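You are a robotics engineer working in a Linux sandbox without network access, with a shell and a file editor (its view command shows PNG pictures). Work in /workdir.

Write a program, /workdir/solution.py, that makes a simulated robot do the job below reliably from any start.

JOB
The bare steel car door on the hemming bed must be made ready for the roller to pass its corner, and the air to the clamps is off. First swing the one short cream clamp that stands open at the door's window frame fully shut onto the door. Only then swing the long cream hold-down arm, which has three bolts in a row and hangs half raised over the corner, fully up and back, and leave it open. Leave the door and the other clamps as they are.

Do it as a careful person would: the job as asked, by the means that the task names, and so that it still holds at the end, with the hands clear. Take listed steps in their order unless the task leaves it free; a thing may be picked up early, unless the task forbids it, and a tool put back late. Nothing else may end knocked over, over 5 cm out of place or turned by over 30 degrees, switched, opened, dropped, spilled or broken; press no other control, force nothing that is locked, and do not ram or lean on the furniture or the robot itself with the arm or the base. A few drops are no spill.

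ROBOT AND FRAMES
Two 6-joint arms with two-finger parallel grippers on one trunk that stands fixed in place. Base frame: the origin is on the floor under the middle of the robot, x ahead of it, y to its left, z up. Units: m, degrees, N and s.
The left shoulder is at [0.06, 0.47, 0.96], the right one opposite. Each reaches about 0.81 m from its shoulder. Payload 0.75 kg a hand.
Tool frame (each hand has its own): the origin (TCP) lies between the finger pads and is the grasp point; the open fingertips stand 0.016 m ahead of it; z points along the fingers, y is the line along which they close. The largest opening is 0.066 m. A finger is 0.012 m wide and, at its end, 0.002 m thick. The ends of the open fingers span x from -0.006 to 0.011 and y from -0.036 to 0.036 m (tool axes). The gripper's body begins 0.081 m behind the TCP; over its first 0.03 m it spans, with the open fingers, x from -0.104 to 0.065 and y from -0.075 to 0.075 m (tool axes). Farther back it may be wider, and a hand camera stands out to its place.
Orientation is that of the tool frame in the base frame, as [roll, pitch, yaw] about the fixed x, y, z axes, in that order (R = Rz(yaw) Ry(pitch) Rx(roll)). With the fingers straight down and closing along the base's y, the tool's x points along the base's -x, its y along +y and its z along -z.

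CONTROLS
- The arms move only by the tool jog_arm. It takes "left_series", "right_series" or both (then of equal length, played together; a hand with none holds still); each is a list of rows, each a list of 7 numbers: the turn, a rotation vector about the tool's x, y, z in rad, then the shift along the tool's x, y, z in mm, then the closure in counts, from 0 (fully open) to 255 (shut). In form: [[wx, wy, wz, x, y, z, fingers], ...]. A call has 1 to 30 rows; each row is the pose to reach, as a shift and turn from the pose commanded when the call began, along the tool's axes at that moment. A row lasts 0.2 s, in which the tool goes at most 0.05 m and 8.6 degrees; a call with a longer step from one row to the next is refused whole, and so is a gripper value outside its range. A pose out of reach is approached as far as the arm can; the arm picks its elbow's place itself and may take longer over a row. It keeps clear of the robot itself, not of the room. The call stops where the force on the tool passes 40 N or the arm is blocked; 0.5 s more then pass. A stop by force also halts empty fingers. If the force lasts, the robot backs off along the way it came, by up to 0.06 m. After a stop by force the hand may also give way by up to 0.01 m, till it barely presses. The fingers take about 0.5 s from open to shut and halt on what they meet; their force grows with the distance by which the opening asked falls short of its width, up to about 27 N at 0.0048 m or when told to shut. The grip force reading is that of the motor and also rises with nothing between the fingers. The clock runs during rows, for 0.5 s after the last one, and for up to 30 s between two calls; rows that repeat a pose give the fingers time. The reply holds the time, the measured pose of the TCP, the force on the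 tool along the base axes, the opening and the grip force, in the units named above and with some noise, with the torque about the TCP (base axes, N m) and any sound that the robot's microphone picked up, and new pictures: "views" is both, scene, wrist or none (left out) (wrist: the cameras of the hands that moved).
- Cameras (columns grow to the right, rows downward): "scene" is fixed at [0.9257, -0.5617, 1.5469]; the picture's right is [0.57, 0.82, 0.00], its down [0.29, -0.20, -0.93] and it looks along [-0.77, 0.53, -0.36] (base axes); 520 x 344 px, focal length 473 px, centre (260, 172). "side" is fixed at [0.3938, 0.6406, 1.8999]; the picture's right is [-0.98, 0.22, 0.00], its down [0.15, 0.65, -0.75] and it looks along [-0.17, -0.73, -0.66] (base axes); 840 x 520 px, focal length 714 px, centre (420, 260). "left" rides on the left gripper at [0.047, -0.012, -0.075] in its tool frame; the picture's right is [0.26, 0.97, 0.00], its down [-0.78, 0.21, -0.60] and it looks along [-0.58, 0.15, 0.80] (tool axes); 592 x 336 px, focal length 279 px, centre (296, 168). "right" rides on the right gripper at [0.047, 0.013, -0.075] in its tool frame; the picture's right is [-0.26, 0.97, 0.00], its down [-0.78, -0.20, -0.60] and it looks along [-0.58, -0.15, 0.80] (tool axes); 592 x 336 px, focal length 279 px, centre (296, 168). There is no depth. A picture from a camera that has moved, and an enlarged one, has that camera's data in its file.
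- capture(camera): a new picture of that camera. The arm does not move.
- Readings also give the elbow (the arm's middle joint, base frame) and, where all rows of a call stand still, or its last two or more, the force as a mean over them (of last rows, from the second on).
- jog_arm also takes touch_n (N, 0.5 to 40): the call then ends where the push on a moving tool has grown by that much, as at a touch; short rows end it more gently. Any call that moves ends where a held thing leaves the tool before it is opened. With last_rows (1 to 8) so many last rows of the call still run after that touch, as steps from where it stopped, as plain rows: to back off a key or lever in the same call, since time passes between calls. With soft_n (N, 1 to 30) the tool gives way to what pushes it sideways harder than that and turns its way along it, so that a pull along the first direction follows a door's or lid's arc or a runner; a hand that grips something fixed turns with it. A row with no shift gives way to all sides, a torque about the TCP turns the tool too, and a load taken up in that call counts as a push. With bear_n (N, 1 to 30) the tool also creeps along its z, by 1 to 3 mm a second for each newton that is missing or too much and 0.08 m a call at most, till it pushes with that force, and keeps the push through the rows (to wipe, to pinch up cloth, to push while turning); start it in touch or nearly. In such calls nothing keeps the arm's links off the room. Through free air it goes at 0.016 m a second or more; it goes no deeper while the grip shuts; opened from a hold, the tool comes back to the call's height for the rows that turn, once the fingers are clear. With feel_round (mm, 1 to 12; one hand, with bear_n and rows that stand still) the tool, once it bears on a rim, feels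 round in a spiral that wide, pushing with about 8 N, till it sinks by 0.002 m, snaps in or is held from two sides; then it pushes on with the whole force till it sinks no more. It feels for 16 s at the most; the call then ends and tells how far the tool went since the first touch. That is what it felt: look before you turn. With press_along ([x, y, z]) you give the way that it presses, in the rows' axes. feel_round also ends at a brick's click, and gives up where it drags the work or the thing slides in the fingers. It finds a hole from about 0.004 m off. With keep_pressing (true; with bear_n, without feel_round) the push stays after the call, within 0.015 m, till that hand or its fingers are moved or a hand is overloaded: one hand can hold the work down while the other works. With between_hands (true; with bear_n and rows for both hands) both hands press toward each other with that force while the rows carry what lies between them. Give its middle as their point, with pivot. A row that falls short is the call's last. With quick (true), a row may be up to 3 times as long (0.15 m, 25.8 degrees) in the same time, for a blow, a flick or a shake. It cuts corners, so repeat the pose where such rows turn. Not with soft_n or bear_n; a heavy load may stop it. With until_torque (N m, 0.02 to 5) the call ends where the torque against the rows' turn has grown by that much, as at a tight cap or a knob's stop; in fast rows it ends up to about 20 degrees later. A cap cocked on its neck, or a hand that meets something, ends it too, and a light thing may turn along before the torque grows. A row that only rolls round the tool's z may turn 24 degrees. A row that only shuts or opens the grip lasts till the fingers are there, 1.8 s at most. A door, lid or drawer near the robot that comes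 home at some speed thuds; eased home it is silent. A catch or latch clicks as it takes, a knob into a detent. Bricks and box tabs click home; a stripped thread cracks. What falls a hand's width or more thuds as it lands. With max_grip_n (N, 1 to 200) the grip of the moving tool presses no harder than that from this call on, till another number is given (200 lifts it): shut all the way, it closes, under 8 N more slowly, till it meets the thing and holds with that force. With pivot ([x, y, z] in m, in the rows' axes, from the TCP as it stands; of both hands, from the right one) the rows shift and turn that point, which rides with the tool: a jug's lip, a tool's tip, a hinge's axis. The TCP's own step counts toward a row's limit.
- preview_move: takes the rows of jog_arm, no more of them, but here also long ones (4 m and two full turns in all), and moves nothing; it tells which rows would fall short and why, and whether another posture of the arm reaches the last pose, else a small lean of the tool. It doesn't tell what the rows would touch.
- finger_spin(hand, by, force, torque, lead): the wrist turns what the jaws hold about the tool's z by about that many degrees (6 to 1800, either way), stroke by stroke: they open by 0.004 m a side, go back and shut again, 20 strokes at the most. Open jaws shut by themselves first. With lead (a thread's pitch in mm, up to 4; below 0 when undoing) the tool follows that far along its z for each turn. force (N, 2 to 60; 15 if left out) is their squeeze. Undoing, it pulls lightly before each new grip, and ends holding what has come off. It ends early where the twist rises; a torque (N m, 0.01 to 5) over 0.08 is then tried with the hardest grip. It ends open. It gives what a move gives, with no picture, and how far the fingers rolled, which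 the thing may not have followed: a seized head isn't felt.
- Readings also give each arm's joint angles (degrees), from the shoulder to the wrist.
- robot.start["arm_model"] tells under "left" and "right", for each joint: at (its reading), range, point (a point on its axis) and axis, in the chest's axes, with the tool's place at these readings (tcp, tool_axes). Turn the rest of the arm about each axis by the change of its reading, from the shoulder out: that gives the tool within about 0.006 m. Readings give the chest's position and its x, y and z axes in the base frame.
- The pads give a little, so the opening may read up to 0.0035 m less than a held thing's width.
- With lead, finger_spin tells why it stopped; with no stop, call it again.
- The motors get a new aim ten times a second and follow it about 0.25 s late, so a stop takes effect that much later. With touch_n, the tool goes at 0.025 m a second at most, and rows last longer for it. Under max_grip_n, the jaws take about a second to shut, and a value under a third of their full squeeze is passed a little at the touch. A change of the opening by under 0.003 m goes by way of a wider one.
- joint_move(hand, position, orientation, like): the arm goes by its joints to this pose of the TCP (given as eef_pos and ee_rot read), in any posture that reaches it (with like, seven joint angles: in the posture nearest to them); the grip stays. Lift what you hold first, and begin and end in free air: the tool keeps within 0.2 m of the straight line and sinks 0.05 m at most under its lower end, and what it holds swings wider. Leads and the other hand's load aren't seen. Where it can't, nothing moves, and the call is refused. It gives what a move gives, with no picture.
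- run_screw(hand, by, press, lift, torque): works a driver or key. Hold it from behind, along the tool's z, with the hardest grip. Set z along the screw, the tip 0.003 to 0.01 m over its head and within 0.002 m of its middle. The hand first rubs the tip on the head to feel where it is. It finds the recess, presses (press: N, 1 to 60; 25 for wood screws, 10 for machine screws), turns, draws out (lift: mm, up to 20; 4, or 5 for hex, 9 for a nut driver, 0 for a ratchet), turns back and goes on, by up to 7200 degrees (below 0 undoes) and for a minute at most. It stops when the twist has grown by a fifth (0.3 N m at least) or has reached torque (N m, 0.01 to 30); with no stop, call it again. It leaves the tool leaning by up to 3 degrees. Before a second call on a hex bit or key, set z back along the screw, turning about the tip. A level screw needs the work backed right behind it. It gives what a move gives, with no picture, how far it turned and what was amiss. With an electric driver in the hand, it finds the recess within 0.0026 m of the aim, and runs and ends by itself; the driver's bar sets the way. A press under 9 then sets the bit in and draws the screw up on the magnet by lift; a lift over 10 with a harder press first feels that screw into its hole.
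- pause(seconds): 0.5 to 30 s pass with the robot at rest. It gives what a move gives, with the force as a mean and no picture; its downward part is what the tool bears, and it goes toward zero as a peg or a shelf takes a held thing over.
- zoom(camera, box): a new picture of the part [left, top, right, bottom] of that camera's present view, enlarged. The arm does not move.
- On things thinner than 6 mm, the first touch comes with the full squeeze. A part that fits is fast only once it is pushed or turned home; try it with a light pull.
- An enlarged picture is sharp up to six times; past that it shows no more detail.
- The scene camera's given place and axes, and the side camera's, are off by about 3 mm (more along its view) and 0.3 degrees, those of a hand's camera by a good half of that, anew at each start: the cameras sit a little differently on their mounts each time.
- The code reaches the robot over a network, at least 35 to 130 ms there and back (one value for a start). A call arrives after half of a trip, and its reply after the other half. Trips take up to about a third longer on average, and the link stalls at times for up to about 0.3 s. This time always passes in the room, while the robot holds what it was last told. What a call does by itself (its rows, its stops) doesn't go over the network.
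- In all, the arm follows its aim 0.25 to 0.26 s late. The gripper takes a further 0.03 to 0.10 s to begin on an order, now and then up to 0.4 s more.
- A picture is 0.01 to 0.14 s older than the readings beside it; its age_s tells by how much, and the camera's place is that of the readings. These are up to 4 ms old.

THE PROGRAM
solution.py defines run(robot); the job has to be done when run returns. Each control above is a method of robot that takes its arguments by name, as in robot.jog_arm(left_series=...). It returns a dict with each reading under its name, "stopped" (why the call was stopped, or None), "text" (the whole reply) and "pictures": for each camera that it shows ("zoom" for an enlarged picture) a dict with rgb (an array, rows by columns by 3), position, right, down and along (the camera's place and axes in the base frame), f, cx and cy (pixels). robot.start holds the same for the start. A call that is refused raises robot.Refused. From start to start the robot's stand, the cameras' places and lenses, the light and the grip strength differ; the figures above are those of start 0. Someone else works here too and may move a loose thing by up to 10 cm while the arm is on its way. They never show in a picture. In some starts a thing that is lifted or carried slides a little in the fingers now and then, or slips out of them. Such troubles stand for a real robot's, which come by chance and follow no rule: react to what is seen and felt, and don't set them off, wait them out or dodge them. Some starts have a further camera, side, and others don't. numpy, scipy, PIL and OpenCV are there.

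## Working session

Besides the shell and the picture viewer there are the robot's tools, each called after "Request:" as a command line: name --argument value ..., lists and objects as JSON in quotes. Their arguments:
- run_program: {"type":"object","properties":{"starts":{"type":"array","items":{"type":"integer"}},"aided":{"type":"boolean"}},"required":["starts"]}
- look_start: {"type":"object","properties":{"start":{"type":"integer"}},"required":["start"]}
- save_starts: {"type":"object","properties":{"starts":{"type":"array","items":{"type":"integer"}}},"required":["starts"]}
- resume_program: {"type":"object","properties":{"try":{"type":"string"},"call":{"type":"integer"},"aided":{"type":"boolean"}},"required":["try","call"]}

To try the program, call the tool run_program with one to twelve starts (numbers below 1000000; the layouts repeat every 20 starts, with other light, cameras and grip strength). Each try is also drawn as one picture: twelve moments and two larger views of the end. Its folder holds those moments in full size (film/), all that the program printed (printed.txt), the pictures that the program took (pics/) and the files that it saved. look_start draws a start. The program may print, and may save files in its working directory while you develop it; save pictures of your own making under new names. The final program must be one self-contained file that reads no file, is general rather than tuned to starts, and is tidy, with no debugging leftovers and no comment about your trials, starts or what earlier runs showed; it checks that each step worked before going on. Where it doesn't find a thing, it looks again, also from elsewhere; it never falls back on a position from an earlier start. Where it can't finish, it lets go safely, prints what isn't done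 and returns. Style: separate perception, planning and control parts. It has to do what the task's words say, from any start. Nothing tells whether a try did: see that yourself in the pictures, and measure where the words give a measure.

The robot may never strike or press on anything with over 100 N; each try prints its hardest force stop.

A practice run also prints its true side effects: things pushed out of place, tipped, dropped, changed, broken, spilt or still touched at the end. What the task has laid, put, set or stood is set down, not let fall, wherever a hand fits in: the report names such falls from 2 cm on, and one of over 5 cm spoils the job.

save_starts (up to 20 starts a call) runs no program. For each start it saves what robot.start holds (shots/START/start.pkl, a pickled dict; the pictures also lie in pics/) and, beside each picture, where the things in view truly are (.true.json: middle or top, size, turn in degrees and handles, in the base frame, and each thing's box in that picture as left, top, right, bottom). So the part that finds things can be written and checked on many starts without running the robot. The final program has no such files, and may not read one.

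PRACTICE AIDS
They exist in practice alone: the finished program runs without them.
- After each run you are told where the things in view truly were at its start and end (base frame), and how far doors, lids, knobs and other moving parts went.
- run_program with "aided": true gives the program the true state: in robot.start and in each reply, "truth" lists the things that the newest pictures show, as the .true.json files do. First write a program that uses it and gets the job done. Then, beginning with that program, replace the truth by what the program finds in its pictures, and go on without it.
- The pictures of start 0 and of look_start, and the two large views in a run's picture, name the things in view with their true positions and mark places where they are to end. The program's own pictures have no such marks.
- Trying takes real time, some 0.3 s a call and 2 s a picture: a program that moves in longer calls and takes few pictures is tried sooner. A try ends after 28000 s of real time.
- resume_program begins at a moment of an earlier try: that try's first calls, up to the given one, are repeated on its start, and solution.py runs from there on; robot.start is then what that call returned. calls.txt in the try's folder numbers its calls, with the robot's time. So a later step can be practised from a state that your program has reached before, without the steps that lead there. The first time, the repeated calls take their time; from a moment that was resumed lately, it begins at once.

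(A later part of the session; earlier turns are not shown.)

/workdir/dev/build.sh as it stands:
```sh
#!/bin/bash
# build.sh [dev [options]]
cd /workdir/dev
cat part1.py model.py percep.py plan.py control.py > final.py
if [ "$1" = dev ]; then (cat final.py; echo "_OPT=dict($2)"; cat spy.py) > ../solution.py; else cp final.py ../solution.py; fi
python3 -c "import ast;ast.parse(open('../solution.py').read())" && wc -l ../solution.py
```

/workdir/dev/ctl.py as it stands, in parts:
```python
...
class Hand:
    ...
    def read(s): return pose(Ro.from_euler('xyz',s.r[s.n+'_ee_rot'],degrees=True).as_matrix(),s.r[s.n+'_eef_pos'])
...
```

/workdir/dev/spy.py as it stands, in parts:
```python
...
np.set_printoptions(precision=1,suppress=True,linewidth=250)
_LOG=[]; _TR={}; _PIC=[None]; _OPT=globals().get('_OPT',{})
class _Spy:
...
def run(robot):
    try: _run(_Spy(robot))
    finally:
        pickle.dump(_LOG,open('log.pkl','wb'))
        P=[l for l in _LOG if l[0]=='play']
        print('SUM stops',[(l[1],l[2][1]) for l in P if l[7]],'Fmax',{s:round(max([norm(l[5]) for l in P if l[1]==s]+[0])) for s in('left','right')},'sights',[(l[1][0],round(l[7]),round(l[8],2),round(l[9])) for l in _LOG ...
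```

```bash
cd /workdir; cut -c1-190 runs/007_start8/printed.txt | head -78
```

```text
SIGHT long h fixed ang 55.9 true 56.0 m 0.65 ev 246 OK hinge [ 349.4 -226.1 1004.8] moved [ 3.  -1.8  0.2] [ 0.   0.2 -0.2] 0.8s
SIGHT pillar fixed ang 99.1 true 100.0 m 0.57 ev 115 OK hinge [351.4 109.7 973.4] moved [ 4.1 -1.9  0.6] [ 0.  -0.  -0.5] 0.5s
SIGHT roof e fixed ang 0.4 true None m 0.61 ev 118 OK hinge [466.4 393.  972.7] moved [ 2.3 -0.6 -0.9] [-0. -0. -0.] 0.6s
  l follow<move<hand_at          n14 t 12.4 at [ 243.3  139.8 1135. ] err [-2.5  1.6 -2.8] [ 1.2 -0.2  0. ] F 18 [ -4.1  14.6 -10.2] w65.9 
  l follow<move<inspect          n5  t 13.9 at [ 244.5  135.8 1056.3] err [-1.3 -2.4 -1.5] [ 0.8 -0.3 -0.1] F 10 [ 1.9 -7.5  7. ] w65.9 
SIGHT pillar hand ang 103.4 true 100.0 m 0.58 ev 124 OK hinge [341.1 115.6 978.5] moved [-6.3  3.9  5.7] [ 2.3  0.2 -0.5] 1.2s
CAL left [ 5.8 -1.7 -7. ] [ 1.7 -0.8 -1.4]
  l follow<move<push_clamp       n4  t 17.6 at [ 265.6  132.3 1055. ] err [ 0.3 -1.1  1.8] [ 0.3 -0.4  0.3] F 8 [ 1.3 -3.1  7.1] w65.9 
  l grip<push_clamp<work         n3  t 19.1 at [ 265.2  132.6 1053.7] err [-0.1 -0.8  0.5] [ 0.3 -0.5  0.2] F 4 [ 1.9 -1.9  3.5] w0.1 
  l follow<move<push_clamp       n5  t 20.7 at [ 282.2  131.  1054.3] err [-1.9  2.6 -3.6] [ 1.1 -0.4  0.3] F 16 [-5.4 14.  -5.5] w0.1 
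  l follow<move<push_clamp       n3  t 21.8 at [ 283.4  127.5 1057.2] err [-2.2  1.1 -3.5] [ 0.8 -0.6  0.1] F 17 [-5.2 13.8 -7.6] w0.1 
  l follow<swing<push_clamp      n12 t 24.8 at [ 331.2  113.9 1071.5] err [-6.6  1.2 -3. ] [ 0.6  0.2 -0.3] F 23 [-13.   17.3  -7.9] w0.1 
      angle 77.0 off [-0.1 -2.1 -0. ]
  l follow<swing<push_clamp      n10 t 27.4 at [ 371.8  103.3 1065.9] err [-4.3 -1.   1.3] [ 0.2 -0.4 -0.6] F 20 [-13.   14.3  -5.2] w0.1 
      angle 46.6 off [ 1.2 -2.1  2.6]
  l follow<swing<push_clamp      n10 t 29.9 at [ 402.6   97.8 1039.7] err [-2.  -0.5  2.7] [-0.  -0.7 -0.1] F 17 [-11.7  12.3  -3.2] w0.1 
      angle 17.6 off [2.6 0.4 1.8]
  l follow<swing<push_clamp      n3  t 31.1 at [ 407.4   97.3 1030.9] err [-2.2  0.5  3.9] [ 0.2 -0.9 -0.1] F 15 [-9.8 11.2 -0.6] w0.1 
      angle 10.4 off [2.3 1.1 1.3]
  l follow<swing<push_clamp      n1  t 31.9 at [ 409.4   96.7 1027.3] err [-1.5  1.1  4. ] [-0.  -0.9 -0.2] F 16 [-9.6 12.5  0.2] w0.1 
      angle 7.4 off [2.6 1.  1.4]
  l follow<swing<push_clamp      n1  t 32.7 at [ 411.9   96.2 1023. ] err [-0.1  1.6  3.5] [ 0.4 -0.9 -0.2] F 18 [-11.9  13.8  -0.9] w0.1 
      angle 4.0 off [3.3 1.2 1.3]
  l follow<swing<push_clamp      n1  t 33.5 at [ 413.2   95.9 1019.3] err [0.3 2.4 3.6] [ 0.3 -0.7 -0.2] F 19 [-11.3  14.6  -3.1] w0.1 
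      angle 1.2 off [3.3 1.2 1.1]
  l follow<swing<push_clamp      n1  t 34.3 at [ 414.9   95.4 1016.3] err [1.4 2.9 4.5] [ 0.3 -0.9 -0.2] F 15 [-8.7 12.3  1.4] w0.1 
      angle -1.2 off [4.1 1.2 1.2]
  l follow<swing<push_clamp      n1  t 35.0 at [ 416.3   94.9 1012.1] err [2.3 3.4 4.2] [ 0.5 -0.8  0.1] F 18 [-10.7  14.8  -1.8] w0.1 
      angle -4.4 off [4.5 1.  1.2]
  l follow<swing<push_clamp      n1  t 35.8 at [ 416.9   94.3 1009.2] err [2.6 3.6 5.3] [ 0.5 -1.2  0. ] F 9 [-3.9  6.1  6. ] w0.1 
      angle -6.4 off [4.7 0.6 0.9]
  l follow<swing<push_clamp      n1  t 36.6 at [ 417.1   94.2 1008.7] err [2.6 4.  8.7] [ 0.4 -1.4  0.1] F 13 [-6.9  9.3  6.2] w0.1 
      angle -6.8 off [4.8 0.6 0.9]
  l follow<swing<push_clamp      n1  t 37.4 at [ 417.2   94.1 1008.8] err [ 2.7  4.3 12.8] [ 0.2 -1.7  0.2] F 22 [-12.7  17.3   4.5] w0.1 
      angle -6.8 off [4.9 0.5 1. ]
  l follow<swing<push_clamp      n1  t 38.2 at [ 417.3   94.2 1008.8] err [ 3.   4.7 16.8] [-0.1 -1.9  0.3] F 24 [-14.4  18.2   7. ] w0.1 
      angle -6.8 off [5.  0.6 1. ]
  l follow<swing<push_clamp      n2  t 39.2 at [ 417.    93.6 1008.9] err [3.3 4.4 3.2] [ 0.6 -0.7  0.4] F 21 [-10.9  17.6  -2.8] w0.1 
  l follow<push_clamp<work       n10 t 41.7 at [ 417.8   88.8 1114.9] err [ 0.2  0.7 -2.7] [0.8 0.2 0.4] F 35 [-17.8  24.4 -18.4] w0.1 
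  l grip<push_clamp<work         n3  t 44.1 at [ 418.2   89.  1114.7] err [ 0.6  0.9 -2.9] [0.9 0.1 0.5] F 16 [  8.  -10.1  10.3] w66.1 
  l follow<move<inspect          n7  t 46.0 at [ 298.3  115.6 1100.6] err [  4.5  -5.  -12. ] [ 1.9  0.5 -0.1] F 24 [ 12.  -19.3   8.4] w66.1 
SIGHT pillar hand ang -3.5 true 0.1 m 0.61 ev 145 OK hinge [344.  115.6 980.9] moved [ 3.1 -1.4  1.4] [-1.8  0.2  0.3] 1.2s
CAL left [ 2.3 -3.9 -8.5] [ 0.  -0.5 -0.9]
  l follow<move<hand_at          n5  t 49.9 at [ 245.5  131.5 1140.3] err [ 1.4 -5.2 -8.9] [2.1 0.3 0.2] F 21 [  6.7 -16.7  10.2] w66.1 
  l follow<move<hand_at          n14 t 53.2 at [ 216.9  467.2 1167.3] err [-1.5 -1.8 -1.8] [ 0.1  0.3 -0. ] F 10 [ -1.   -1.9 -10.1] w66.1 
  r follow<move<hand_at          n9  t 55.6 at [ 185.9 -326.9 1234.7] err [-3.2 -1.3 -0.1] [-0.2 -0.5  0.3] F 15 [  0.7  -8.2 -12.4] w66.0 
  r follow<move<inspect          n7  t 57.5 at [ 197.2 -193.5 1204.3] err [-2.3 -1.1 -0.5] [-0.9 -0.5  0. ] F 15 [ -1.8 -11.   -9.7] w66.0 
SIGHT long h hand ang 55.8 true 55.6 m 0.64 ev 281 OK hinge [ 339.2 -215.9 1000.9] moved [-10.1  10.1  -3.9] [-0.3  1.4  3.6] 3.2s
CAL right [ 7.  -2.4  0.7] [ 1.2 -1.3  3.4]
  r follow<move<raise_hold_down  n8  t 64.0 at [ 323.6 -156.3 1231.5] err [-3.2  2.6  0.9] [-0.3 -0.   0.3] F 25 [ -6.6 -18.3 -15.5] w66.0 
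SIGHT long h hand ang 55.6 true 55.6 m 0.64 ev 118 OK hinge [ 340.7 -228.4 1003.6] moved [ 6.7 -0.3 -1.3] [-0.  -0.6  0.9] 0.6s
CAL right [ 3.8 -2.5  2.2] [ 1.4 -0.3  3.9]
  r follow<move<raise_hold_down  n7  t 67.6 at [ 357.6 -155.9 1206. ] err [  0.2   9.8 -13.1] [-2.1  0.5 -0.1] F 18 [ 5.1 16.7  6. ] w66.0 
  r follow<move<raise_hold_down  n4  t 68.9 at [ 356.5 -162.8 1215.4] err [ -0.8  10.7 -14.2] [-2.   0.3  0.3] F 10 [ 3.1  9.6 -1. ] w66.0 
  r follow<move<raise_hold_down  n7  t 70.9 at [ 393.7 -176.8 1211.5] err [-0.2  5.9 -4.8] [-1.  -0.1  0. ] F 12 [ 2.6 10.2  5.3] w66.0 
  r follow<move<raise_hold_down  n3  t 72.0 at [ 393.7 -176.3 1208.7] err [-0.5  4.8 -3.1] [-0.9 -0.1  0.1] F 10 [2.7 7.4 6. ] w66.0 
  r grip<raise_hold_down<work    n3  t 73.6 at [ 393.3 -173.8 1206.2] err [-0.9  7.3 -5.6] [-0.7  0.2  0.7] F 8 [4.  6.2 3.6] w27.8 
  r follow<swing<raise_hold_down n10 t 76.1 at [ 392.6 -203.6 1211.6] err [-1.5 17.  -5.8] [-2.4 -0.4  2.1] F 26 [ 6.5 22.8 10.7] w28.3 
      angle 63.8 off [0.1 1.4 0.9]
  r follow<swing<raise_hold_down n10 t 78.7 at [ 392.7 -250.3 1211.9] err [-1.3 10.2 -3.5] [-1.3 -0.1  1.1] F 17 [ 1.7 14.9  8.6] w28.0 
      angle 76.6 off [0.  1.1 1.9]
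  r follow<swing<raise_hold_down n10 t 81.3 at [ 392.3 -293.4 1203.5] err [-1.6  5.9 -2.3] [-0.7  0.1  0.2] F 12 [-3.3  8.6  6.9] w28.0 
      angle 88.4 off [-1.2  1.4  3.4]
  r follow<swing<raise_hold_down n4  t 82.7 at [ 392.7 -309.4 1197.9] err [-1.1  4.  -2.4] [-0.2  0.5 -0.1] F 12 [-6.3  7.6  6.9] w28.0 
      angle 93.0 off [-1.6  1.   3.9]
  r follow<swing<raise_hold_down n1  t 83.5 at [ 392.5 -313.5 1196.3] err [-1.3  3.6 -2.3] [-0.1  0.5 -0. ] F 12 [-5.9  6.8  7.9] w27.7 
      angle 94.2 off [-1.7  1.2  4.1]
  r follow<swing<raise_hold_down n1  t 84.3 at [ 392.7 -316.4 1195.3] err [-1.1  4.3 -1.6] [-0.2  0.3  0.1] F 11 [-3.6  8.   7.4] w28.3 
      angle 95.0 off [-2.   0.9  4.3]
  r follow<swing<raise_hold_down n1  t 85.0 at [ 392.8 -316.9 1195.3] err [-1.   7.4  0.1] [-0.7 -0.2  1. ] F 16 [-0.4 12.1  9.7] w28.1 
      angle 95.0 off [-2.5  0.8  4.3]
  r follow<swing<raise_hold_down n1  t 85.8 at [ 392.6 -317.3 1195.2] err [-1.2 10.5  1.9] [-1.2 -0.5  1.5] F 21 [ 3.  16.6 12.1] w28.2 
      angle 95.2 off [-2.2  1.   4.6]
  r follow<swing<raise_hold_down n1  t 86.6 at [ 392.7 -317.8 1195.1] err [-1.1 13.5  3.7] [-1.3 -0.9  2.2] F 26 [ 7.9 20.6 13.7] w28.4 
      angle 95.4 off [-2.1  0.9  4.8]
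  r follow<swing<raise_hold_down n1  t 87.4 at [ 392.1 -317.6 1195. ] err [-1.7  8.9  1. ] [-0.  -0.9  1.7] F 8 [ 5.8  3.5 -4.2] w28.1 
  r grip<raise_hold_down<work    n3  t 89.6 at [ 392.2 -317.1 1195.2] err [-1.6  9.4  1.2] [-0.1 -1.   1.8] F 3 [-0.9 -1.6 -2.9] w65.8 
      angle 95.2 off [-2.   1.4  4.6]
```

View /workdir/runs/007_start8/film.png

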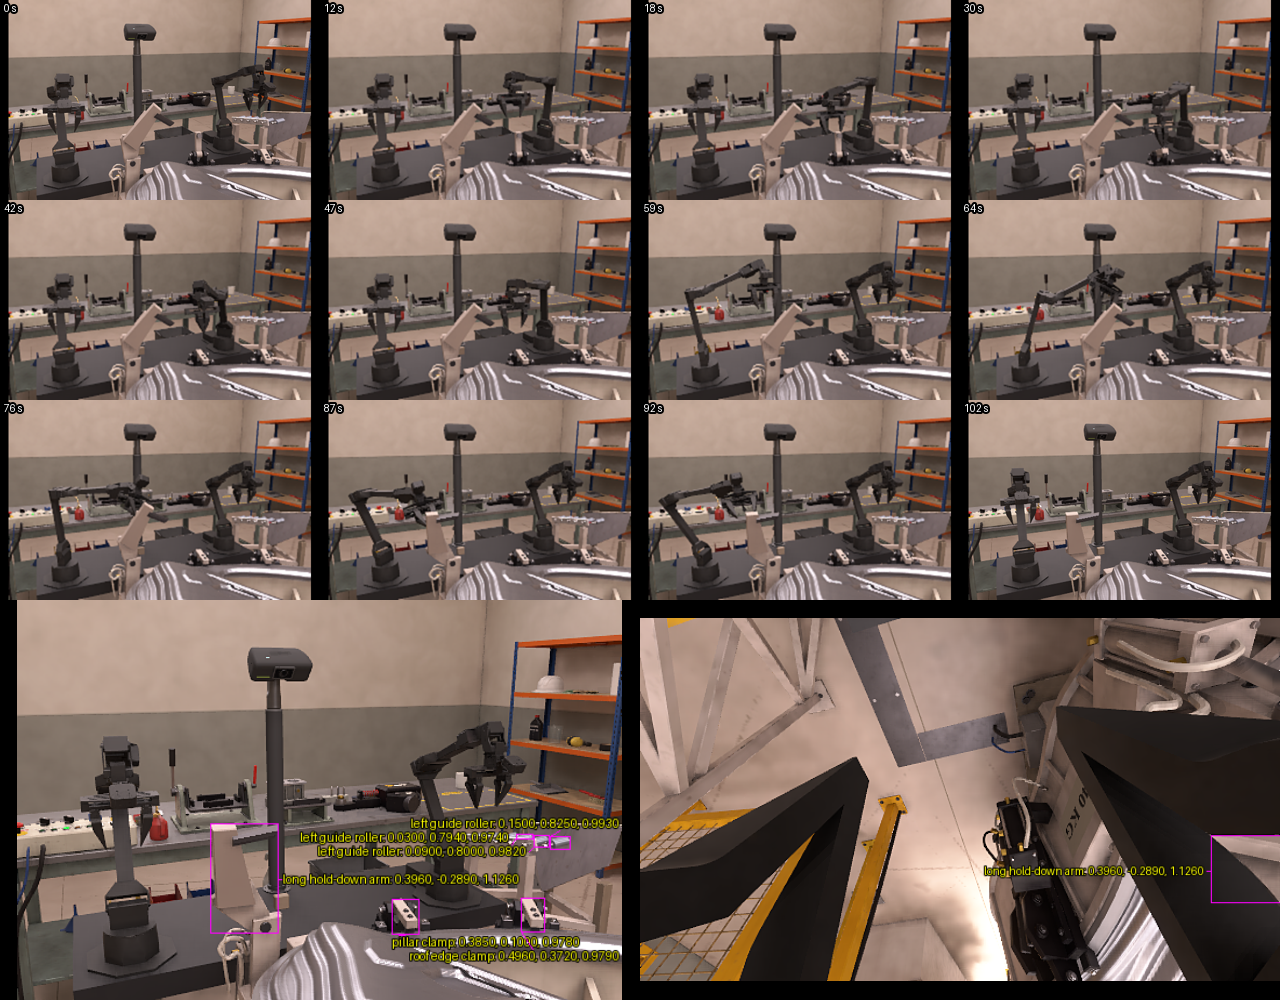

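```bash
cd /workdir/dev; python3 - <<'E'
s=open('spy.py').read()
s=s.replace("_LOG=[];","import builtins as _b\n_TXT=[]\ndef print(*a):\n    _TXT.append(' '.join(map(str,a)))\n    if not _TXT[-1].startswith(('  ','SIGHT','CAL')): _b.print(*a)\n_LOG=[];",1)
s=s.replace("pickle.dump(_LOG,open('log.pkl','wb'))","pickle.dump(_LOG,open('log.pkl','wb')); open('trace.txt','w').write('\\n'.join(_TXT))")
s=s.replace("[(l[1][0],round(l[7]),round(l[8],2),round(l[9])) for l in _LOG if l[0]=='sight']","' '.join('%s%.0f/%.2f'%(l[1][0],l[7],l[8]) for l in _LOG if l[0]=='sight')")
open('spy.py','w').write(s)
E
./build.sh dev
```

```text
853 ../solution.py
```

Request:
run_program --starts '[9,10,13,14,19,100,101,102,103,106,107,112]' --aided true

```text
start 9: the program ran to its end; ended at 108 s after 61 calls; force stops 0; side effects: none; picture: runs/008_start9/film.png
truly, at the start (base frame, m): pillar clamp middle [0.384, 0.114, 1.01], turned to 100.0 degrees (shut 0.0, open 100.0); long hold-down arm middle [0.446, -0.198, 1.138], turned to 56.0 degrees (shut 0.0, open 95.0); roof edge clamp middle [0.546, 0.372, 0.979], turned to -0.2 degrees (shut 0.0, open 100.0); left guide roller middle [0.2, 0.825, 0.993], turned to -0.0 degrees (shut 0.0, open 360.0); left guide roller middle [0.14, 0.8, 0.982], turned to 0.0 degrees (shut 0.0, open 360.0); left guide roller middle [0.08, 0.794, 0.974], turned to 0.0 degrees (shut 0.0, open 360.0)
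truly, at the end (base frame, m): pillar clamp middle [0.435, 0.1, 0.978], turned to 0.1 degrees (shut 0.0, open 100.0); long hold-down arm middle [0.446, -0.289, 1.126], turned to 95.0 degrees (shut 0.0, open 95.0); left guide roller middle [0.14, 0.8, 0.982], turned to 0.0 degrees (shut 0.0, open 360.0); left guide roller middle [0.2, 0.825, 0.993], turned to -0.0 degrees (shut 0.0, open 360.0); roof edge clamp middle [0.546, 0.372, 0.979], turned to -0.1 degrees (shut 0.0, open 100.0); left guide roller middle [0.08, 0.794, 0.974], turned to 0.0 degrees (shut 0.0, open 360.0); left guide roller middle [0.02, 0.787, 0.962], turned to 0.0 degrees (shut 0.0, open 360.0)
truly, parts that move: pillar clamp turns from 0 (shut) to 100 (open) degrees: 100 at the start, 0.1 to 100 on the way, 0.1 at the end; long hold-down arm turns from 0 (shut) to 95 (open) degrees: 56 at the start, 54.9 to 95 on the way, 95 at the end; roof edge clamp turns from 0 (shut) to 100 (open) degrees: -0.2 at the start, -0.2 to -0.1 on the way, -0.1 at the end; left guide roller turns from 0 (shut) to 360 (open) degrees: -0 at the start, -0 to -0 on the way, -0 at the end; left guide roller turns from 0 (shut) to 360 (open) degrees: 0 at the start, 0 to 0 on the way, 0 at the end; left guide roller turns from 0 (shut) to 360 (open) degrees: 0 at the start, 0 to 0 on the way, 0 at the end; left guide roller turns from 0 (shut) to 360 (open) degrees: 0 at the start, 0 to 0 on the way, 0 at the end
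Done: the clamp is shut and the hold-down arm is open.
SUM stops [] Fmax {'left': 25, 'right': 33} sights l56/0.70 p89/0.54 r1/0.52 p105/0.60 p-3/0.60 l56/0.64 l56/0.64 l95/0.61

start 10: the program ran to its end; ended at 14 s after 4 calls; force stops 0; side effects: none; picture: runs/008_start10/film.png
truly, at the start (base frame, m): pillar clamp middle [0.334, 0.114, 1.01], turned to 100.0 degrees (shut 0.0, open 100.0); long hold-down arm middle [0.396, -0.198, 1.138], turned to 56.0 degrees (shut 0.0, open 95.0); roof edge clamp middle [0.496, 0.372, 0.979], turned to -0.2 degrees (shut 0.0, open 100.0); left guide roller middle [0.15, 0.825, 0.993], turned to -0.0 degrees (shut 0.0, open 360.0)
truly, at the end (base frame, m): pillar clamp middle [0.334, 0.114, 1.01], turned to 100.0 degrees (shut 0.0, open 100.0); long hold-down arm middle [0.396, -0.198, 1.138], turned to 56.0 degrees (shut 0.0, open 95.0); frame clamp middle [0.699, 0.61, 0.988], turned to -0.2 degrees (shut 0.0, open 100.0); roof edge clamp middle [0.496, 0.372, 0.979], turned to -0.2 degrees (shut 0.0, open 100.0); left guide roller middle [0.15, 0.825, 0.993], turned to -0.0 degrees (shut 0.0, open 360.0)
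truly, parts that move: pillar clamp turns from 0 (shut) to 100 (open) degrees: 100 at the start, 100 to 100 on the way, 100 at the end; long hold-down arm turns from 0 (shut) to 95 (open) degrees: 56 at the start, 56 to 56 on the way, 56 at the end; roof edge clamp turns from 0 (shut) to 100 (open) degrees: -0.2 at the start, -0.2 to -0.2 on the way, -0.2 at the end; left guide roller turns from 0 (shut) to 360 (open) degrees: -0 at the start, -0 to -0 on the way, -0 at the end; frame clamp turns from 0 (shut) to 100 (open) degrees: -0.2 at the start, -0.2 to -0.2 on the way, -0.2 at the end
Not done: shut the open clamp and swing the hold-down arm back (the left hand fell 0.104 m short).
SUM stops [] Fmax {'left': 14, 'right': 0} sights l56/0.64 p49/0.57 r1/0.72

start 13: the program ran to its end; ended at 108 s after 63 calls; force stops 0; side effects: none; picture: runs/008_start13/film.png
truly, at the start (base frame, m): pillar clamp middle [0.384, 0.114, 1.01], turned to 100.0 degrees (shut 0.0, open 100.0); long hold-down arm middle [0.446, -0.198, 1.138], turned to 56.0 degrees (shut 0.0, open 95.0); roof edge clamp middle [0.546, 0.372, 0.979], turned to -0.2 degrees (shut 0.0, open 100.0); left guide roller middle [0.14, 0.8, 0.982], turned to 0.0 degrees (shut 0.0, open 360.0); right guide roller middle [0.12, -0.83, 0.987], turned to -0.0 degrees (shut 0.0, open 360.0)
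truly, at the end (base frame, m): pillar clamp middle [0.435, 0.1, 0.978], turned to 0.1 degrees (shut 0.0, open 100.0); long hold-down arm middle [0.446, -0.289, 1.126], turned to 95.0 degrees (shut 0.0, open 95.0); roof edge clamp middle [0.546, 0.372, 0.979], turned to -0.1 degrees (shut 0.0, open 100.0); left guide roller middle [0.2, 0.825, 0.993], turned to -0.0 degrees (shut 0.0, open 360.0); right guide roller middle [0.12, -0.83, 0.987], turned to -0.0 degrees (shut 0.0, open 360.0)
truly, parts that move: pillar clamp turns from 0 (shut) to 100 (open) degrees: 100 at the start, 0.1 to 100 on the way, 0.1 at the end; long hold-down arm turns from 0 (shut) to 95 (open) degrees: 56 at the start, 55.2 to 95 on the way, 95 at the end; roof edge clamp turns from 0 (shut) to 100 (open) degrees: -0.2 at the start, -0.2 to -0.1 on the way, -0.1 at the end; left guide roller turns from 0 (shut) to 360 (open) degrees: 0 at the start, 0 to 0 on the way, -0 at the end; right guide roller turns from 0 (shut) to 360 (open) degrees: -0 at the start, -0 to -0 on the way, -0 at the end; hinge side clamp turns from 0 (shut) to 100 (open) degrees: 0.2 at the start, 0.2 to 0.3 on the way, 0.3 at the end
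Done: the clamp is shut and the hold-down arm is open.
SUM stops [] Fmax {'left': 23, 'right': 29} sights l56/0.54 p101/0.62 r-1/0.73 f0/0.72 p104/0.60 p-3/0.58 l55/0.63 l56/0.65 l95/0.62

start 14: the program ran to its end; ended at 110 s after 62 calls; force stops 0; side effects: none; picture: runs/008_start14/film.png
truly, at the start (base frame, m): pillar clamp middle [0.334, 0.114, 1.01], turned to 100.0 degrees (shut 0.0, open 100.0); long hold-down arm middle [0.396, -0.198, 1.138], turned to 56.0 degrees (shut 0.0, open 95.0); roof edge clamp middle [0.496, 0.372, 0.979], turned to -0.2 degrees (shut 0.0, open 100.0); left guide roller middle [0.15, 0.825, 0.993], turned to -0.0 degrees (shut 0.0, open 360.0); left guide roller middle [0.09, 0.8, 0.982], turned to 0.0 degrees (shut 0.0, open 360.0)
truly, at the end (base frame, m): pillar clamp middle [0.385, 0.1, 0.978], turned to 0.1 degrees (shut 0.0, open 100.0); long hold-down arm middle [0.396, -0.289, 1.126], turned to 95.0 degrees (shut 0.0, open 95.0); roof edge clamp middle [0.496, 0.372, 0.979], turned to -0.1 degrees (shut 0.0, open 100.0); left guide roller middle [0.09, 0.8, 0.982], turned to 0.0 degrees (shut 0.0, open 360.0); left guide roller middle [0.15, 0.825, 0.993], turned to -0.0 degrees (shut 0.0, open 360.0); left guide roller middle [0.03, 0.794, 0.974], turned to 0.0 degrees (shut 0.0, open 360.0); right guide roller middle [0.07, -0.83, 0.987], turned to -0.0 degrees (shut 0.0, open 360.0)
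truly, parts that move: pillar clamp turns from 0 (shut) to 100 (open) degrees: 100 at the start, 0.1 to 100 on the way, 0.1 at the end; long hold-down arm turns from 0 (shut) to 95 (open) degrees: 56 at the start, 55.5 to 95 on the way, 95 at the end; roof edge clamp turns from 0 (shut) to 100 (open) degrees: -0.2 at the start, -0.2 to -0.1 on the way, -0.1 at the end; left guide roller turns from 0 (shut) to 360 (open) degrees: -0 at the start, -0 to -0 on the way, -0 at the end; left guide roller turns from 0 (shut) to 360 (open) degrees: 0 at the start, 0 to 0 on the way, 0 at the end; left guide roller turns from 0 (shut) to 360 (open) degrees: 0 at the start, 0 to 0 on the way, 0 at the end; hinge side clamp turns from 0 (shut) to 100 (open) degrees: 0.2 at the start, 0.2 to 0.3 on the way, 0.3 at the end; right guide roller turns from 0 (shut) to 360 (open) degrees: -0 at the start, -0 to -0 on the way, -0 at the end
Done: the clamp is shut and the hold-down arm is open.
SUM stops [] Fmax {'left': 31, 'right': 28} sights l56/0.66 p101/0.57 r-0/0.61 p103/0.57 p-4/0.57 l56/0.58 l55/0.62 l95/0.58

start 19: the program ran to its end; ended at 101 s after 59 calls; force stops 0; side effects: none; picture: runs/008_start19/film.png
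truly, at the start (base frame, m): pillar clamp middle [0.334, 0.114, 1.01], turned to 100.0 degrees (shut 0.0, open 100.0); long hold-down arm middle [0.396, -0.198, 1.138], turned to 56.0 degrees (shut 0.0, open 95.0); roof edge clamp middle [0.496, 0.372, 0.979], turned to -0.2 degrees (shut 0.0, open 100.0); left guide roller middle [0.15, 0.825, 0.993], turned to -0.0 degrees (shut 0.0, open 360.0); left guide roller middle [0.09, 0.8, 0.982], turned to 0.0 degrees (shut 0.0, open 360.0)
truly, at the end (base frame, m): pillar clamp middle [0.385, 0.1, 0.978], turned to 0.1 degrees (shut 0.0, open 100.0); long hold-down arm middle [0.396, -0.289, 1.126], turned to 95.0 degrees (shut 0.0, open 95.0); roof edge clamp middle [0.496, 0.372, 0.979], turned to -0.1 degrees (shut 0.0, open 100.0); left guide roller middle [0.09, 0.8, 0.982], turned to 0.0 degrees (shut 0.0, open 360.0); left guide roller middle [0.15, 0.825, 0.993], turned to -0.0 degrees (shut 0.0, open 360.0); left guide roller middle [0.03, 0.794, 0.974], turned to 0.0 degrees (shut 0.0, open 360.0)
truly, parts that move: pillar clamp turns from 0 (shut) to 100 (open) degrees: 100 at the start, 0.1 to 100 on the way, 0.1 at the end; long hold-down arm turns from 0 (shut) to 95 (open) degrees: 56 at the start, 55.6 to 95 on the way, 95 at the end; roof edge clamp turns from 0 (shut) to 100 (open) degrees: -0.2 at the start, -0.2 to -0.1 on the way, -0.1 at the end; left guide roller turns from 0 (shut) to 360 (open) degrees: -0 at the start, -0 to -0 on the way, -0 at the end; left guide roller turns from 0 (shut) to 360 (open) degrees: 0 at the start, 0 to 0 on the way, 0 at the end; left guide roller turns from 0 (shut) to 360 (open) degrees: 0 at the start, 0 to 0 on the way, 0 at the end; hinge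 side clamp turns from 0 (shut) to 100 (open) degrees: 0.2 at the start, 0.2 to 0.2 on the way, 0.2 at the end
Done: the clamp is shut and the hold-down arm is open.
SUM stops [] Fmax {'left': 29, 'right': 28} sights l56/0.65 p103/0.48 r-0/0.57 p103/0.53 p-4/0.55 l55/0.55 l56/0.60 l95/0.53

start 100: the program ran to its end; ended at 108 s after 62 calls; force stops 0; side effects: none; picture: runs/008_start100/film.png
truly, at the start (base frame, m): pillar clamp middle [0.334, 0.064, 1.01], turned to 100.0 degrees (shut 0.0, open 100.0); long hold-down arm middle [0.396, -0.248, 1.138], turned to 56.0 degrees (shut 0.0, open 95.0); roof edge clamp middle [0.496, 0.322, 0.979], turned to -0.2 degrees (shut 0.0, open 100.0); left guide roller middle [0.15, 0.775, 0.993], turned to -0.0 degrees (shut 0.0, open 360.0); left guide roller middle [0.09, 0.75, 0.982], turned to 0.0 degrees (shut 0.0, open 360.0); left guide roller middle [0.03, 0.744, 0.974], turned to 0.0 degrees (shut 0.0, open 360.0); frame clamp middle [0.699, 0.56, 0.988], turned to -0.2 degrees (shut 0.0, open 100.0)
truly, at the end (base frame, m): pillar clamp middle [0.385, 0.05, 0.978], turned to 0.1 degrees (shut 0.0, open 100.0); long hold-down arm middle [0.396, -0.339, 1.126], turned to 95.0 degrees (shut 0.0, open 95.0); left guide roller middle [0.09, 0.75, 0.982], turned to 0.0 degrees (shut 0.0, open 360.0); left guide roller middle [0.15, 0.775, 0.993], turned to -0.0 degrees (shut 0.0, open 360.0); roof edge clamp middle [0.496, 0.322, 0.979], turned to -0.1 degrees (shut 0.0, open 100.0); left guide roller middle [0.03, 0.744, 0.974], turned to 0.0 degrees (shut 0.0, open 360.0); left guide roller middle [-0.03, 0.737, 0.962], turned to 0.0 degrees (shut 0.0, open 360.0)
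truly, parts that move: pillar clamp turns from 0 (shut) to 100 (open) degrees: 100 at the start, 0.1 to 100 on the way, 0.1 at the end; long hold-down arm turns from 0 (shut) to 95 (open) degrees: 56 at the start, 55.4 to 95 on the way, 95 at the end; roof edge clamp turns from 0 (shut) to 100 (open) degrees: -0.2 at the start, -0.2 to -0.1 on the way, -0.1 at the end; left guide roller turns from 0 (shut) to 360 (open) degrees: -0 at the start, -0 to -0 on the way, -0 at the end; left guide roller turns from 0 (shut) to 360 (open) degrees: 0 at the start, 0 to 0 on the way, 0 at the end; left guide roller turns from 0 (shut) to 360 (open) degrees: 0 at the start, 0 to 0 on the way, 0 at the end; frame clamp turns from 0 (shut) to 100 (open) degrees: -0.2 at the start, -0.2 to -0.2 on the way, -0.2 at the end; left guide roller turns from 0 (shut) to 360 (open) degrees: 0 at the start, 0 to 0 on the way, 0 at the end
Done: the clamp is shut and the hold-down arm is open.
SUM stops [] Fmax {'left': 27, 'right': 26} sights l57/0.63 p101/0.49 r-1/0.58 p97/0.42 p-3/0.54 l56/0.65 l56/0.64 l95/0.60

start 101: the program ran to its end; ended at 104 s after 62 calls; force stops 0; side effects: none; picture: runs/008_start101/film.png
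truly, at the start (base frame, m): pillar clamp middle [0.384, 0.114, 1.01], turned to 100.0 degrees (shut 0.0, open 100.0); long hold-down arm middle [0.446, -0.198, 1.138], turned to 56.0 degrees (shut 0.0, open 95.0); roof edge clamp middle [0.546, 0.372, 0.979], turned to -0.2 degrees (shut 0.0, open 100.0); left guide roller middle [0.2, 0.825, 0.993], turned to -0.0 degrees (shut 0.0, open 360.0); left guide roller middle [0.14, 0.8, 0.982], turned to 0.0 degrees (shut 0.0, open 360.0); left guide roller middle [0.08, 0.794, 0.974], turned to 0.0 degrees (shut 0.0, open 360.0)
truly, at the end (base frame, m): pillar clamp middle [0.435, 0.1, 0.978], turned to 0.1 degrees (shut 0.0, open 100.0); long hold-down arm middle [0.446, -0.289, 1.126], turned to 95.0 degrees (shut 0.0, open 95.0); left guide roller middle [0.14, 0.8, 0.982], turned to 0.0 degrees (shut 0.0, open 360.0); left guide roller middle [0.2, 0.825, 0.993], turned to -0.0 degrees (shut 0.0, open 360.0); left guide roller middle [0.08, 0.794, 0.974], turned to 0.0 degrees (shut 0.0, open 360.0); roof edge clamp middle [0.546, 0.372, 0.979], turned to -0.1 degrees (shut 0.0, open 100.0); left guide roller middle [0.02, 0.787, 0.962], turned to 0.0 degrees (shut 0.0, open 360.0)
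truly, parts that move: pillar clamp turns from 0 (shut) to 100 (open) degrees: 100 at the start, 0.1 to 100 on the way, 0.1 at the end; long hold-down arm turns from 0 (shut) to 95 (open) degrees: 56 at the start, 55.4 to 95 on the way, 95 at the end; roof edge clamp turns from 0 (shut) to 100 (open) degrees: -0.2 at the start, -0.2 to -0.1 on the way, -0.1 at the end; left guide roller turns from 0 (shut) to 360 (open) degrees: -0 at the start, -0 to -0 on the way, -0 at the end; left guide roller turns from 0 (shut) to 360 (open) degrees: 0 at the start, 0 to 0 on the way, 0 at the end; left guide roller turns from 0 (shut) to 360 (open) degrees: 0 at the start, 0 to 0 on the way, 0 at the end; left guide roller turns from 0 (shut) to 360 (open) degrees: 0 at the start, 0 to 0 on the way, 0 at the end; hinge side clamp turns from 0 (shut) to 100 (open) degrees: 0.2 at the start, 0.2 to 0.3 on the way, 0.3 at the end
Done: the clamp is shut and the hold-down arm is open.
SUM stops [] Fmax {'left': 23, 'right': 32} sights l56/0.69 p100/0.58 r0/0.62 p102/0.56 p-4/0.59 l56/0.63 l56/0.63 l95/0.62

start 102: the program ran to its end; ended at 108 s after 59 calls; force stops 0; side effects: none; picture: runs/008_start102/film.png
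truly, at the start (base frame, m): pillar clamp middle [0.334, 0.114, 1.01], turned to 100.0 degrees (shut 0.0, open 100.0); long hold-down arm middle [0.396, -0.198, 1.138], turned to 56.0 degrees (shut 0.0, open 95.0); roof edge clamp middle [0.496, 0.372, 0.979], turned to -0.2 degrees (shut 0.0, open 100.0); left guide roller middle [0.15, 0.825, 0.993], turned to -0.0 degrees (shut 0.0, open 360.0); left guide roller middle [0.09, 0.8, 0.982], turned to 0.0 degrees (shut 0.0, open 360.0)
truly, at the end (base frame, m): pillar clamp middle [0.385, 0.1, 0.978], turned to 0.1 degrees (shut 0.0, open 100.0); long hold-down arm middle [0.396, -0.289, 1.126], turned to 95.0 degrees (shut 0.0, open 95.0); roof edge clamp middle [0.496, 0.372, 0.979], turned to -0.1 degrees (shut 0.0, open 100.0); left guide roller middle [0.09, 0.8, 0.982], turned to 0.0 degrees (shut 0.0, open 360.0); left guide roller middle [0.15, 0.825, 0.993], turned to -0.0 degrees (shut 0.0, open 360.0); left guide roller middle [0.03, 0.794, 0.974], turned to 0.0 degrees (shut 0.0, open 360.0); right guide roller middle [0.07, -0.83, 0.987], turned to -0.0 degrees (shut 0.0, open 360.0); left guide roller middle [-0.03, 0.787, 0.962], turned to 0.0 degrees (shut 0.0, open 360.0)
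truly, parts that move: pillar clamp turns from 0 (shut) to 100 (open) degrees: 100 at the start, 0.1 to 100 on the way, 0.1 at the end; long hold-down arm turns from 0 (shut) to 95 (open) degrees: 56 at the start, 55.5 to 95 on the way, 95 at the end; roof edge clamp turns from 0 (shut) to 100 (open) degrees: -0.2 at the start, -0.2 to -0.1 on the way, -0.1 at the end; left guide roller turns from 0 (shut) to 360 (open) degrees: -0 at the start, -0 to -0 on the way, -0 at the end; left guide roller turns from 0 (shut) to 360 (open) degrees: 0 at the start, 0 to 0 on the way, 0 at the end; left guide roller turns from 0 (shut) to 360 (open) degrees: 0 at the start, 0 to 0 on the way, 0 at the end; left guide roller turns from 0 (shut) to 360 (open) degrees: 0 at the start, 0 to 0 on the way, 0 at the end; right guide roller turns from 0 (shut) to 360 (open) degrees: -0 at the start, -0 to -0 on the way, -0 at the end
Done: the clamp is shut and the hold-down arm is open.
SUM stops [] Fmax {'left': 32, 'right': 31} sights l55/0.60 p99/0.49 r-1/0.58 p103/0.57 p-4/0.60 l56/0.61 l56/0.61 l95/0.57

start 103: the program ran to its end; ended at 113 s after 63 calls; force stops 0; side effects: none; picture: runs/008_start103/film.png
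truly, at the start (base frame, m): pillar clamp middle [0.334, 0.064, 1.01], turned to 100.0 degrees (shut 0.0, open 100.0); long hold-down arm middle [0.396, -0.248, 1.138], turned to 56.0 degrees (shut 0.0, open 95.0); roof edge clamp middle [0.496, 0.322, 0.979], turned to -0.2 degrees (shut 0.0, open 100.0); left guide roller middle [0.15, 0.775, 0.993], turned to -0.0 degrees (shut 0.0, open 360.0); left guide roller middle [0.09, 0.75, 0.982], turned to 0.0 degrees (shut 0.0, open 360.0); left guide roller middle [0.03, 0.744, 0.974], turned to 0.0 degrees (shut 0.0, open 360.0); frame clamp middle [0.699, 0.56, 0.988], turned to -0.2 degrees (shut 0.0, open 100.0)
truly, at the end (base frame, m): pillar clamp middle [0.385, 0.05, 0.978], turned to 0.1 degrees (shut 0.0, open 100.0); long hold-down arm middle [0.396, -0.339, 1.126], turned to 95.0 degrees (shut 0.0, open 95.0); left guide roller middle [0.15, 0.775, 0.993], turned to -0.0 degrees (shut 0.0, open 360.0); left guide roller middle [0.09, 0.75, 0.982], turned to 0.0 degrees (shut 0.0, open 360.0); roof edge clamp middle [0.496, 0.322, 0.979], turned to -0.1 degrees (shut 0.0, open 100.0); left guide roller middle [0.03, 0.744, 0.974], turned to 0.0 degrees (shut 0.0, open 360.0); left guide roller middle [-0.03, 0.737, 0.962], turned to 0.0 degrees (shut 0.0, open 360.0)
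truly, parts that move: pillar clamp turns from 0 (shut) to 100 (open) degrees: 100 at the start, 0.1 to 100 on the way, 0.1 at the end; long hold-down arm turns from 0 (shut) to 95 (open) degrees: 56 at the start, 55.5 to 95 on the way, 95 at the end; roof edge clamp turns from 0 (shut) to 100 (open) degrees: -0.2 at the start, -0.2 to -0.1 on the way, -0.1 at the end; left guide roller turns from 0 (shut) to 360 (open) degrees: -0 at the start, -0 to -0 on the way, -0 at the end; left guide roller turns from 0 (shut) to 360 (open) degrees: 0 at the start, 0 to 0 on the way, 0 at the end; left guide roller turns from 0 (shut) to 360 (open) degrees: 0 at the start, 0 to 0 on the way, 0 at the end; frame clamp turns from 0 (shut) to 100 (open) degrees: -0.2 at the start, -0.2 to -0.2 on the way, -0.2 at the end; left guide roller turns from 0 (shut) to 360 (open) degrees: 0 at the start, 0 to 0 on the way, 0 at the end
Done: the clamp is shut and the hold-down arm is open.
SUM stops [] Fmax {'left': 26, 'right': 26} sights l56/0.64 p99/0.51 r0/0.61 p102/0.63 p-3/0.64 l56/0.58 l56/0.61 l95/0.53

start 106: the program ran to its end; ended at 107 s after 60 calls; force stops 0; side effects: none; picture: runs/008_start106/film.png
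truly, at the start (base frame, m): pillar clamp middle [0.334, 0.064, 1.01], turned to 100.0 degrees (shut 0.0, open 100.0); long hold-down arm middle [0.396, -0.248, 1.138], turned to 56.0 degrees (shut 0.0, open 95.0); roof edge clamp middle [0.496, 0.322, 0.979], turned to -0.2 degrees (shut 0.0, open 100.0); left guide roller middle [0.15, 0.775, 0.993], turned to -0.0 degrees (shut 0.0, open 360.0); left guide roller middle [0.09, 0.75, 0.982], turned to 0.0 degrees (shut 0.0, open 360.0); left guide roller middle [0.03, 0.744, 0.974], turned to 0.0 degrees (shut 0.0, open 360.0); frame clamp middle [0.699, 0.56, 0.988], turned to -0.2 degrees (shut 0.0, open 100.0)
truly, at the end (base frame, m): pillar clamp middle [0.385, 0.05, 0.978], turned to 0.1 degrees (shut 0.0, open 100.0); long hold-down arm middle [0.396, -0.339, 1.126], turned to 95.0 degrees (shut 0.0, open 95.0); left guide roller middle [0.15, 0.775, 0.993], turned to -0.0 degrees (shut 0.0, open 360.0); left guide roller middle [0.09, 0.75, 0.982], turned to 0.0 degrees (shut 0.0, open 360.0); roof edge clamp middle [0.496, 0.322, 0.979], turned to -0.1 degrees (shut 0.0, open 100.0); left guide roller middle [0.03, 0.744, 0.974], turned to 0.0 degrees (shut 0.0, open 360.0); left guide roller middle [-0.03, 0.737, 0.962], turned to 0.0 degrees (shut 0.0, open 360.0)
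truly, parts that move: pillar clamp turns from 0 (shut) to 100 (open) degrees: 100 at the start, 0.1 to 100 on the way, 0.1 at the end; long hold-down arm turns from 0 (shut) to 95 (open) degrees: 56 at the start, 55.5 to 95 on the way, 95 at the end; roof edge clamp turns from 0 (shut) to 100 (open) degrees: -0.2 at the start, -0.2 to -0.1 on the way, -0.1 at the end; left guide roller turns from 0 (shut) to 360 (open) degrees: -0 at the start, -0 to -0 on the way, -0 at the end; left guide roller turns from 0 (shut) to 360 (open) degrees: 0 at the start, 0 to 0 on the way, 0 at the end; left guide roller turns from 0 (shut) to 360 (open) degrees: 0 at the start, 0 to 0 on the way, 0 at the end; frame clamp turns from 0 (shut) to 100 (open) degrees: -0.2 at the start, -0.2 to -0.2 on the way, -0.2 at the end; left guide roller turns from 0 (shut) to 360 (open) degrees: 0 at the start, 0 to 0 on the way, 0 at the end
Done: the clamp is shut and the hold-down arm is open.
SUM stops [] Fmax {'left': 24, 'right': 27} sights l56/0.70 p98/0.63 r-0/0.65 p103/0.56 p-3/0.53 l57/0.59 l56/0.59 l95/0.54

start 107: the program ran to its end; ended at 108 s after 64 calls; force stops 0; side effects: none; picture: runs/008_start107/film.png
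truly, at the start (base frame, m): pillar clamp middle [0.384, 0.114, 1.01], turned to 100.0 degrees (shut 0.0, open 100.0); long hold-down arm middle [0.446, -0.198, 1.138], turned to 56.0 degrees (shut 0.0, open 95.0); roof edge clamp middle [0.546, 0.372, 0.979], turned to -0.2 degrees (shut 0.0, open 100.0); left guide roller middle [0.2, 0.825, 0.993], turned to -0.0 degrees (shut 0.0, open 360.0); left guide roller middle [0.14, 0.8, 0.982], turned to 0.0 degrees (shut 0.0, open 360.0); left guide roller middle [0.08, 0.794, 0.974], turned to 0.0 degrees (shut 0.0, open 360.0)
truly, at the end (base frame, m): pillar clamp middle [0.435, 0.1, 0.978], turned to 0.1 degrees (shut 0.0, open 100.0); long hold-down arm middle [0.446, -0.289, 1.126], turned to 95.0 degrees (shut 0.0, open 95.0); left guide roller middle [0.14, 0.8, 0.982], turned to 0.0 degrees (shut 0.0, open 360.0); left guide roller middle [0.2, 0.825, 0.993], turned to -0.0 degrees (shut 0.0, open 360.0); roof edge clamp middle [0.546, 0.372, 0.979], turned to -0.1 degrees (shut 0.0, open 100.0); left guide roller middle [0.08, 0.794, 0.974], turned to 0.0 degrees (shut 0.0, open 360.0); left guide roller middle [0.02, 0.787, 0.962], turned to 0.0 degrees (shut 0.0, open 360.0)
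truly, parts that move: pillar clamp turns from 0 (shut) to 100 (open) degrees: 100 at the start, 0.1 to 100 on the way, 0.1 at the end; long hold-down arm turns from 0 (shut) to 95 (open) degrees: 56 at the start, 55.2 to 95 on the way, 95 at the end; roof edge clamp turns from 0 (shut) to 100 (open) degrees: -0.2 at the start, -0.2 to -0.1 on the way, -0.1 at the end; left guide roller turns from 0 (shut) to 360 (open) degrees: -0 at the start, -0 to -0 on the way, -0 at the end; left guide roller turns from 0 (shut) to 360 (open) degrees: 0 at the start, 0 to 0 on the way, 0 at the end; left guide roller turns from 0 (shut) to 360 (open) degrees: 0 at the start, 0 to 0 on the way, 0 at the end; left guide roller turns from 0 (shut) to 360 (open) degrees: 0 at the start, 0 to 0 on the way, 0 at the end; hinge side clamp turns from 0 (shut) to 100 (open) degrees: 0.2 at the start, 0.2 to 0.3 on the way, 0.3 at the end
Done: the clamp is shut and the hold-down arm is open.
SUM stops [] Fmax {'left': 27, 'right': 32} sights l56/0.68 p97/0.54 r1/0.60 p101/0.54 p-4/0.53 l57/0.68 l57/0.65 l95/0.57

start 112: the program ran to its end; ended at 106 s after 61 calls; force stops 0; side effects: none; picture: runs/008_start112/film.png
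truly, at the start (base frame, m): pillar clamp middle [0.334, 0.114, 1.01], turned to 100.0 degrees (shut 0.0, open 100.0); long hold-down arm middle [0.396, -0.198, 1.138], turned to 56.0 degrees (shut 0.0, open 95.0); roof edge clamp middle [0.496, 0.372, 0.979], turned to -0.2 degrees (shut 0.0, open 100.0); left guide roller middle [0.15, 0.825, 0.993], turned to -0.0 degrees (shut 0.0, open 360.0); left guide roller middle [0.09, 0.8, 0.982], turned to 0.0 degrees (shut 0.0, open 360.0)
truly, at the end (base frame, m): pillar clamp middle [0.385, 0.1, 0.978], turned to 0.1 degrees (shut 0.0, open 100.0); long hold-down arm middle [0.396, -0.289, 1.126], turned to 95.0 degrees (shut 0.0, open 95.0); roof edge clamp middle [0.496, 0.372, 0.979], turned to -0.1 degrees (shut 0.0, open 100.0); left guide roller middle [0.09, 0.8, 0.982], turned to 0.0 degrees (shut 0.0, open 360.0); left guide roller middle [0.15, 0.825, 0.993], turned to -0.0 degrees (shut 0.0, open 360.0); left guide roller middle [0.03, 0.794, 0.974], turned to 0.0 degrees (shut 0.0, open 360.0); right guide roller middle [0.07, -0.83, 0.987], turned to -0.0 degrees (shut 0.0, open 360.0); left guide roller middle [-0.03, 0.787, 0.962], turned to 0.0 degrees (shut 0.0, open 360.0)
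truly, parts that move: pillar clamp turns from 0 (shut) to 100 (open) degrees: 100 at the start, 0.1 to 100 on the way, 0.1 at the end; long hold-down arm turns from 0 (shut) to 95 (open) degrees: 56 at the start, 55.4 to 95 on the way, 95 at the end; roof edge clamp turns from 0 (shut) to 100 (open) degrees: -0.2 at the start, -0.2 to -0.1 on the way, -0.1 at the end; left guide roller turns from 0 (shut) to 360 (open) degrees: -0 at the start, -0 to -0 on the way, -0 at the end; left guide roller turns from 0 (shut) to 360 (open) degrees: 0 at the start, 0 to 0 on the way, 0 at the end; left guide roller turns from 0 (shut) to 360 (open) degrees: 0 at the start, 0 to 0 on the way, 0 at the end; left guide roller turns from 0 (shut) to 360 (open) degrees: 0 at the start, 0 to 0 on the way, 0 at the end; hinge side clamp turns from 0 (shut) to 100 (open) degrees: 0.2 at the start, 0.2 to 0.2 on the way, 0.2 at the end
Done: the clamp is shut and the hold-down arm is open.
SUM stops [] Fmax {'left': 33, 'right': 26} sights l56/0.62 p99/0.49 r-0/0.61 p103/0.54 p-3/0.54 l56/0.63 l56/0.65 l95/0.61
```

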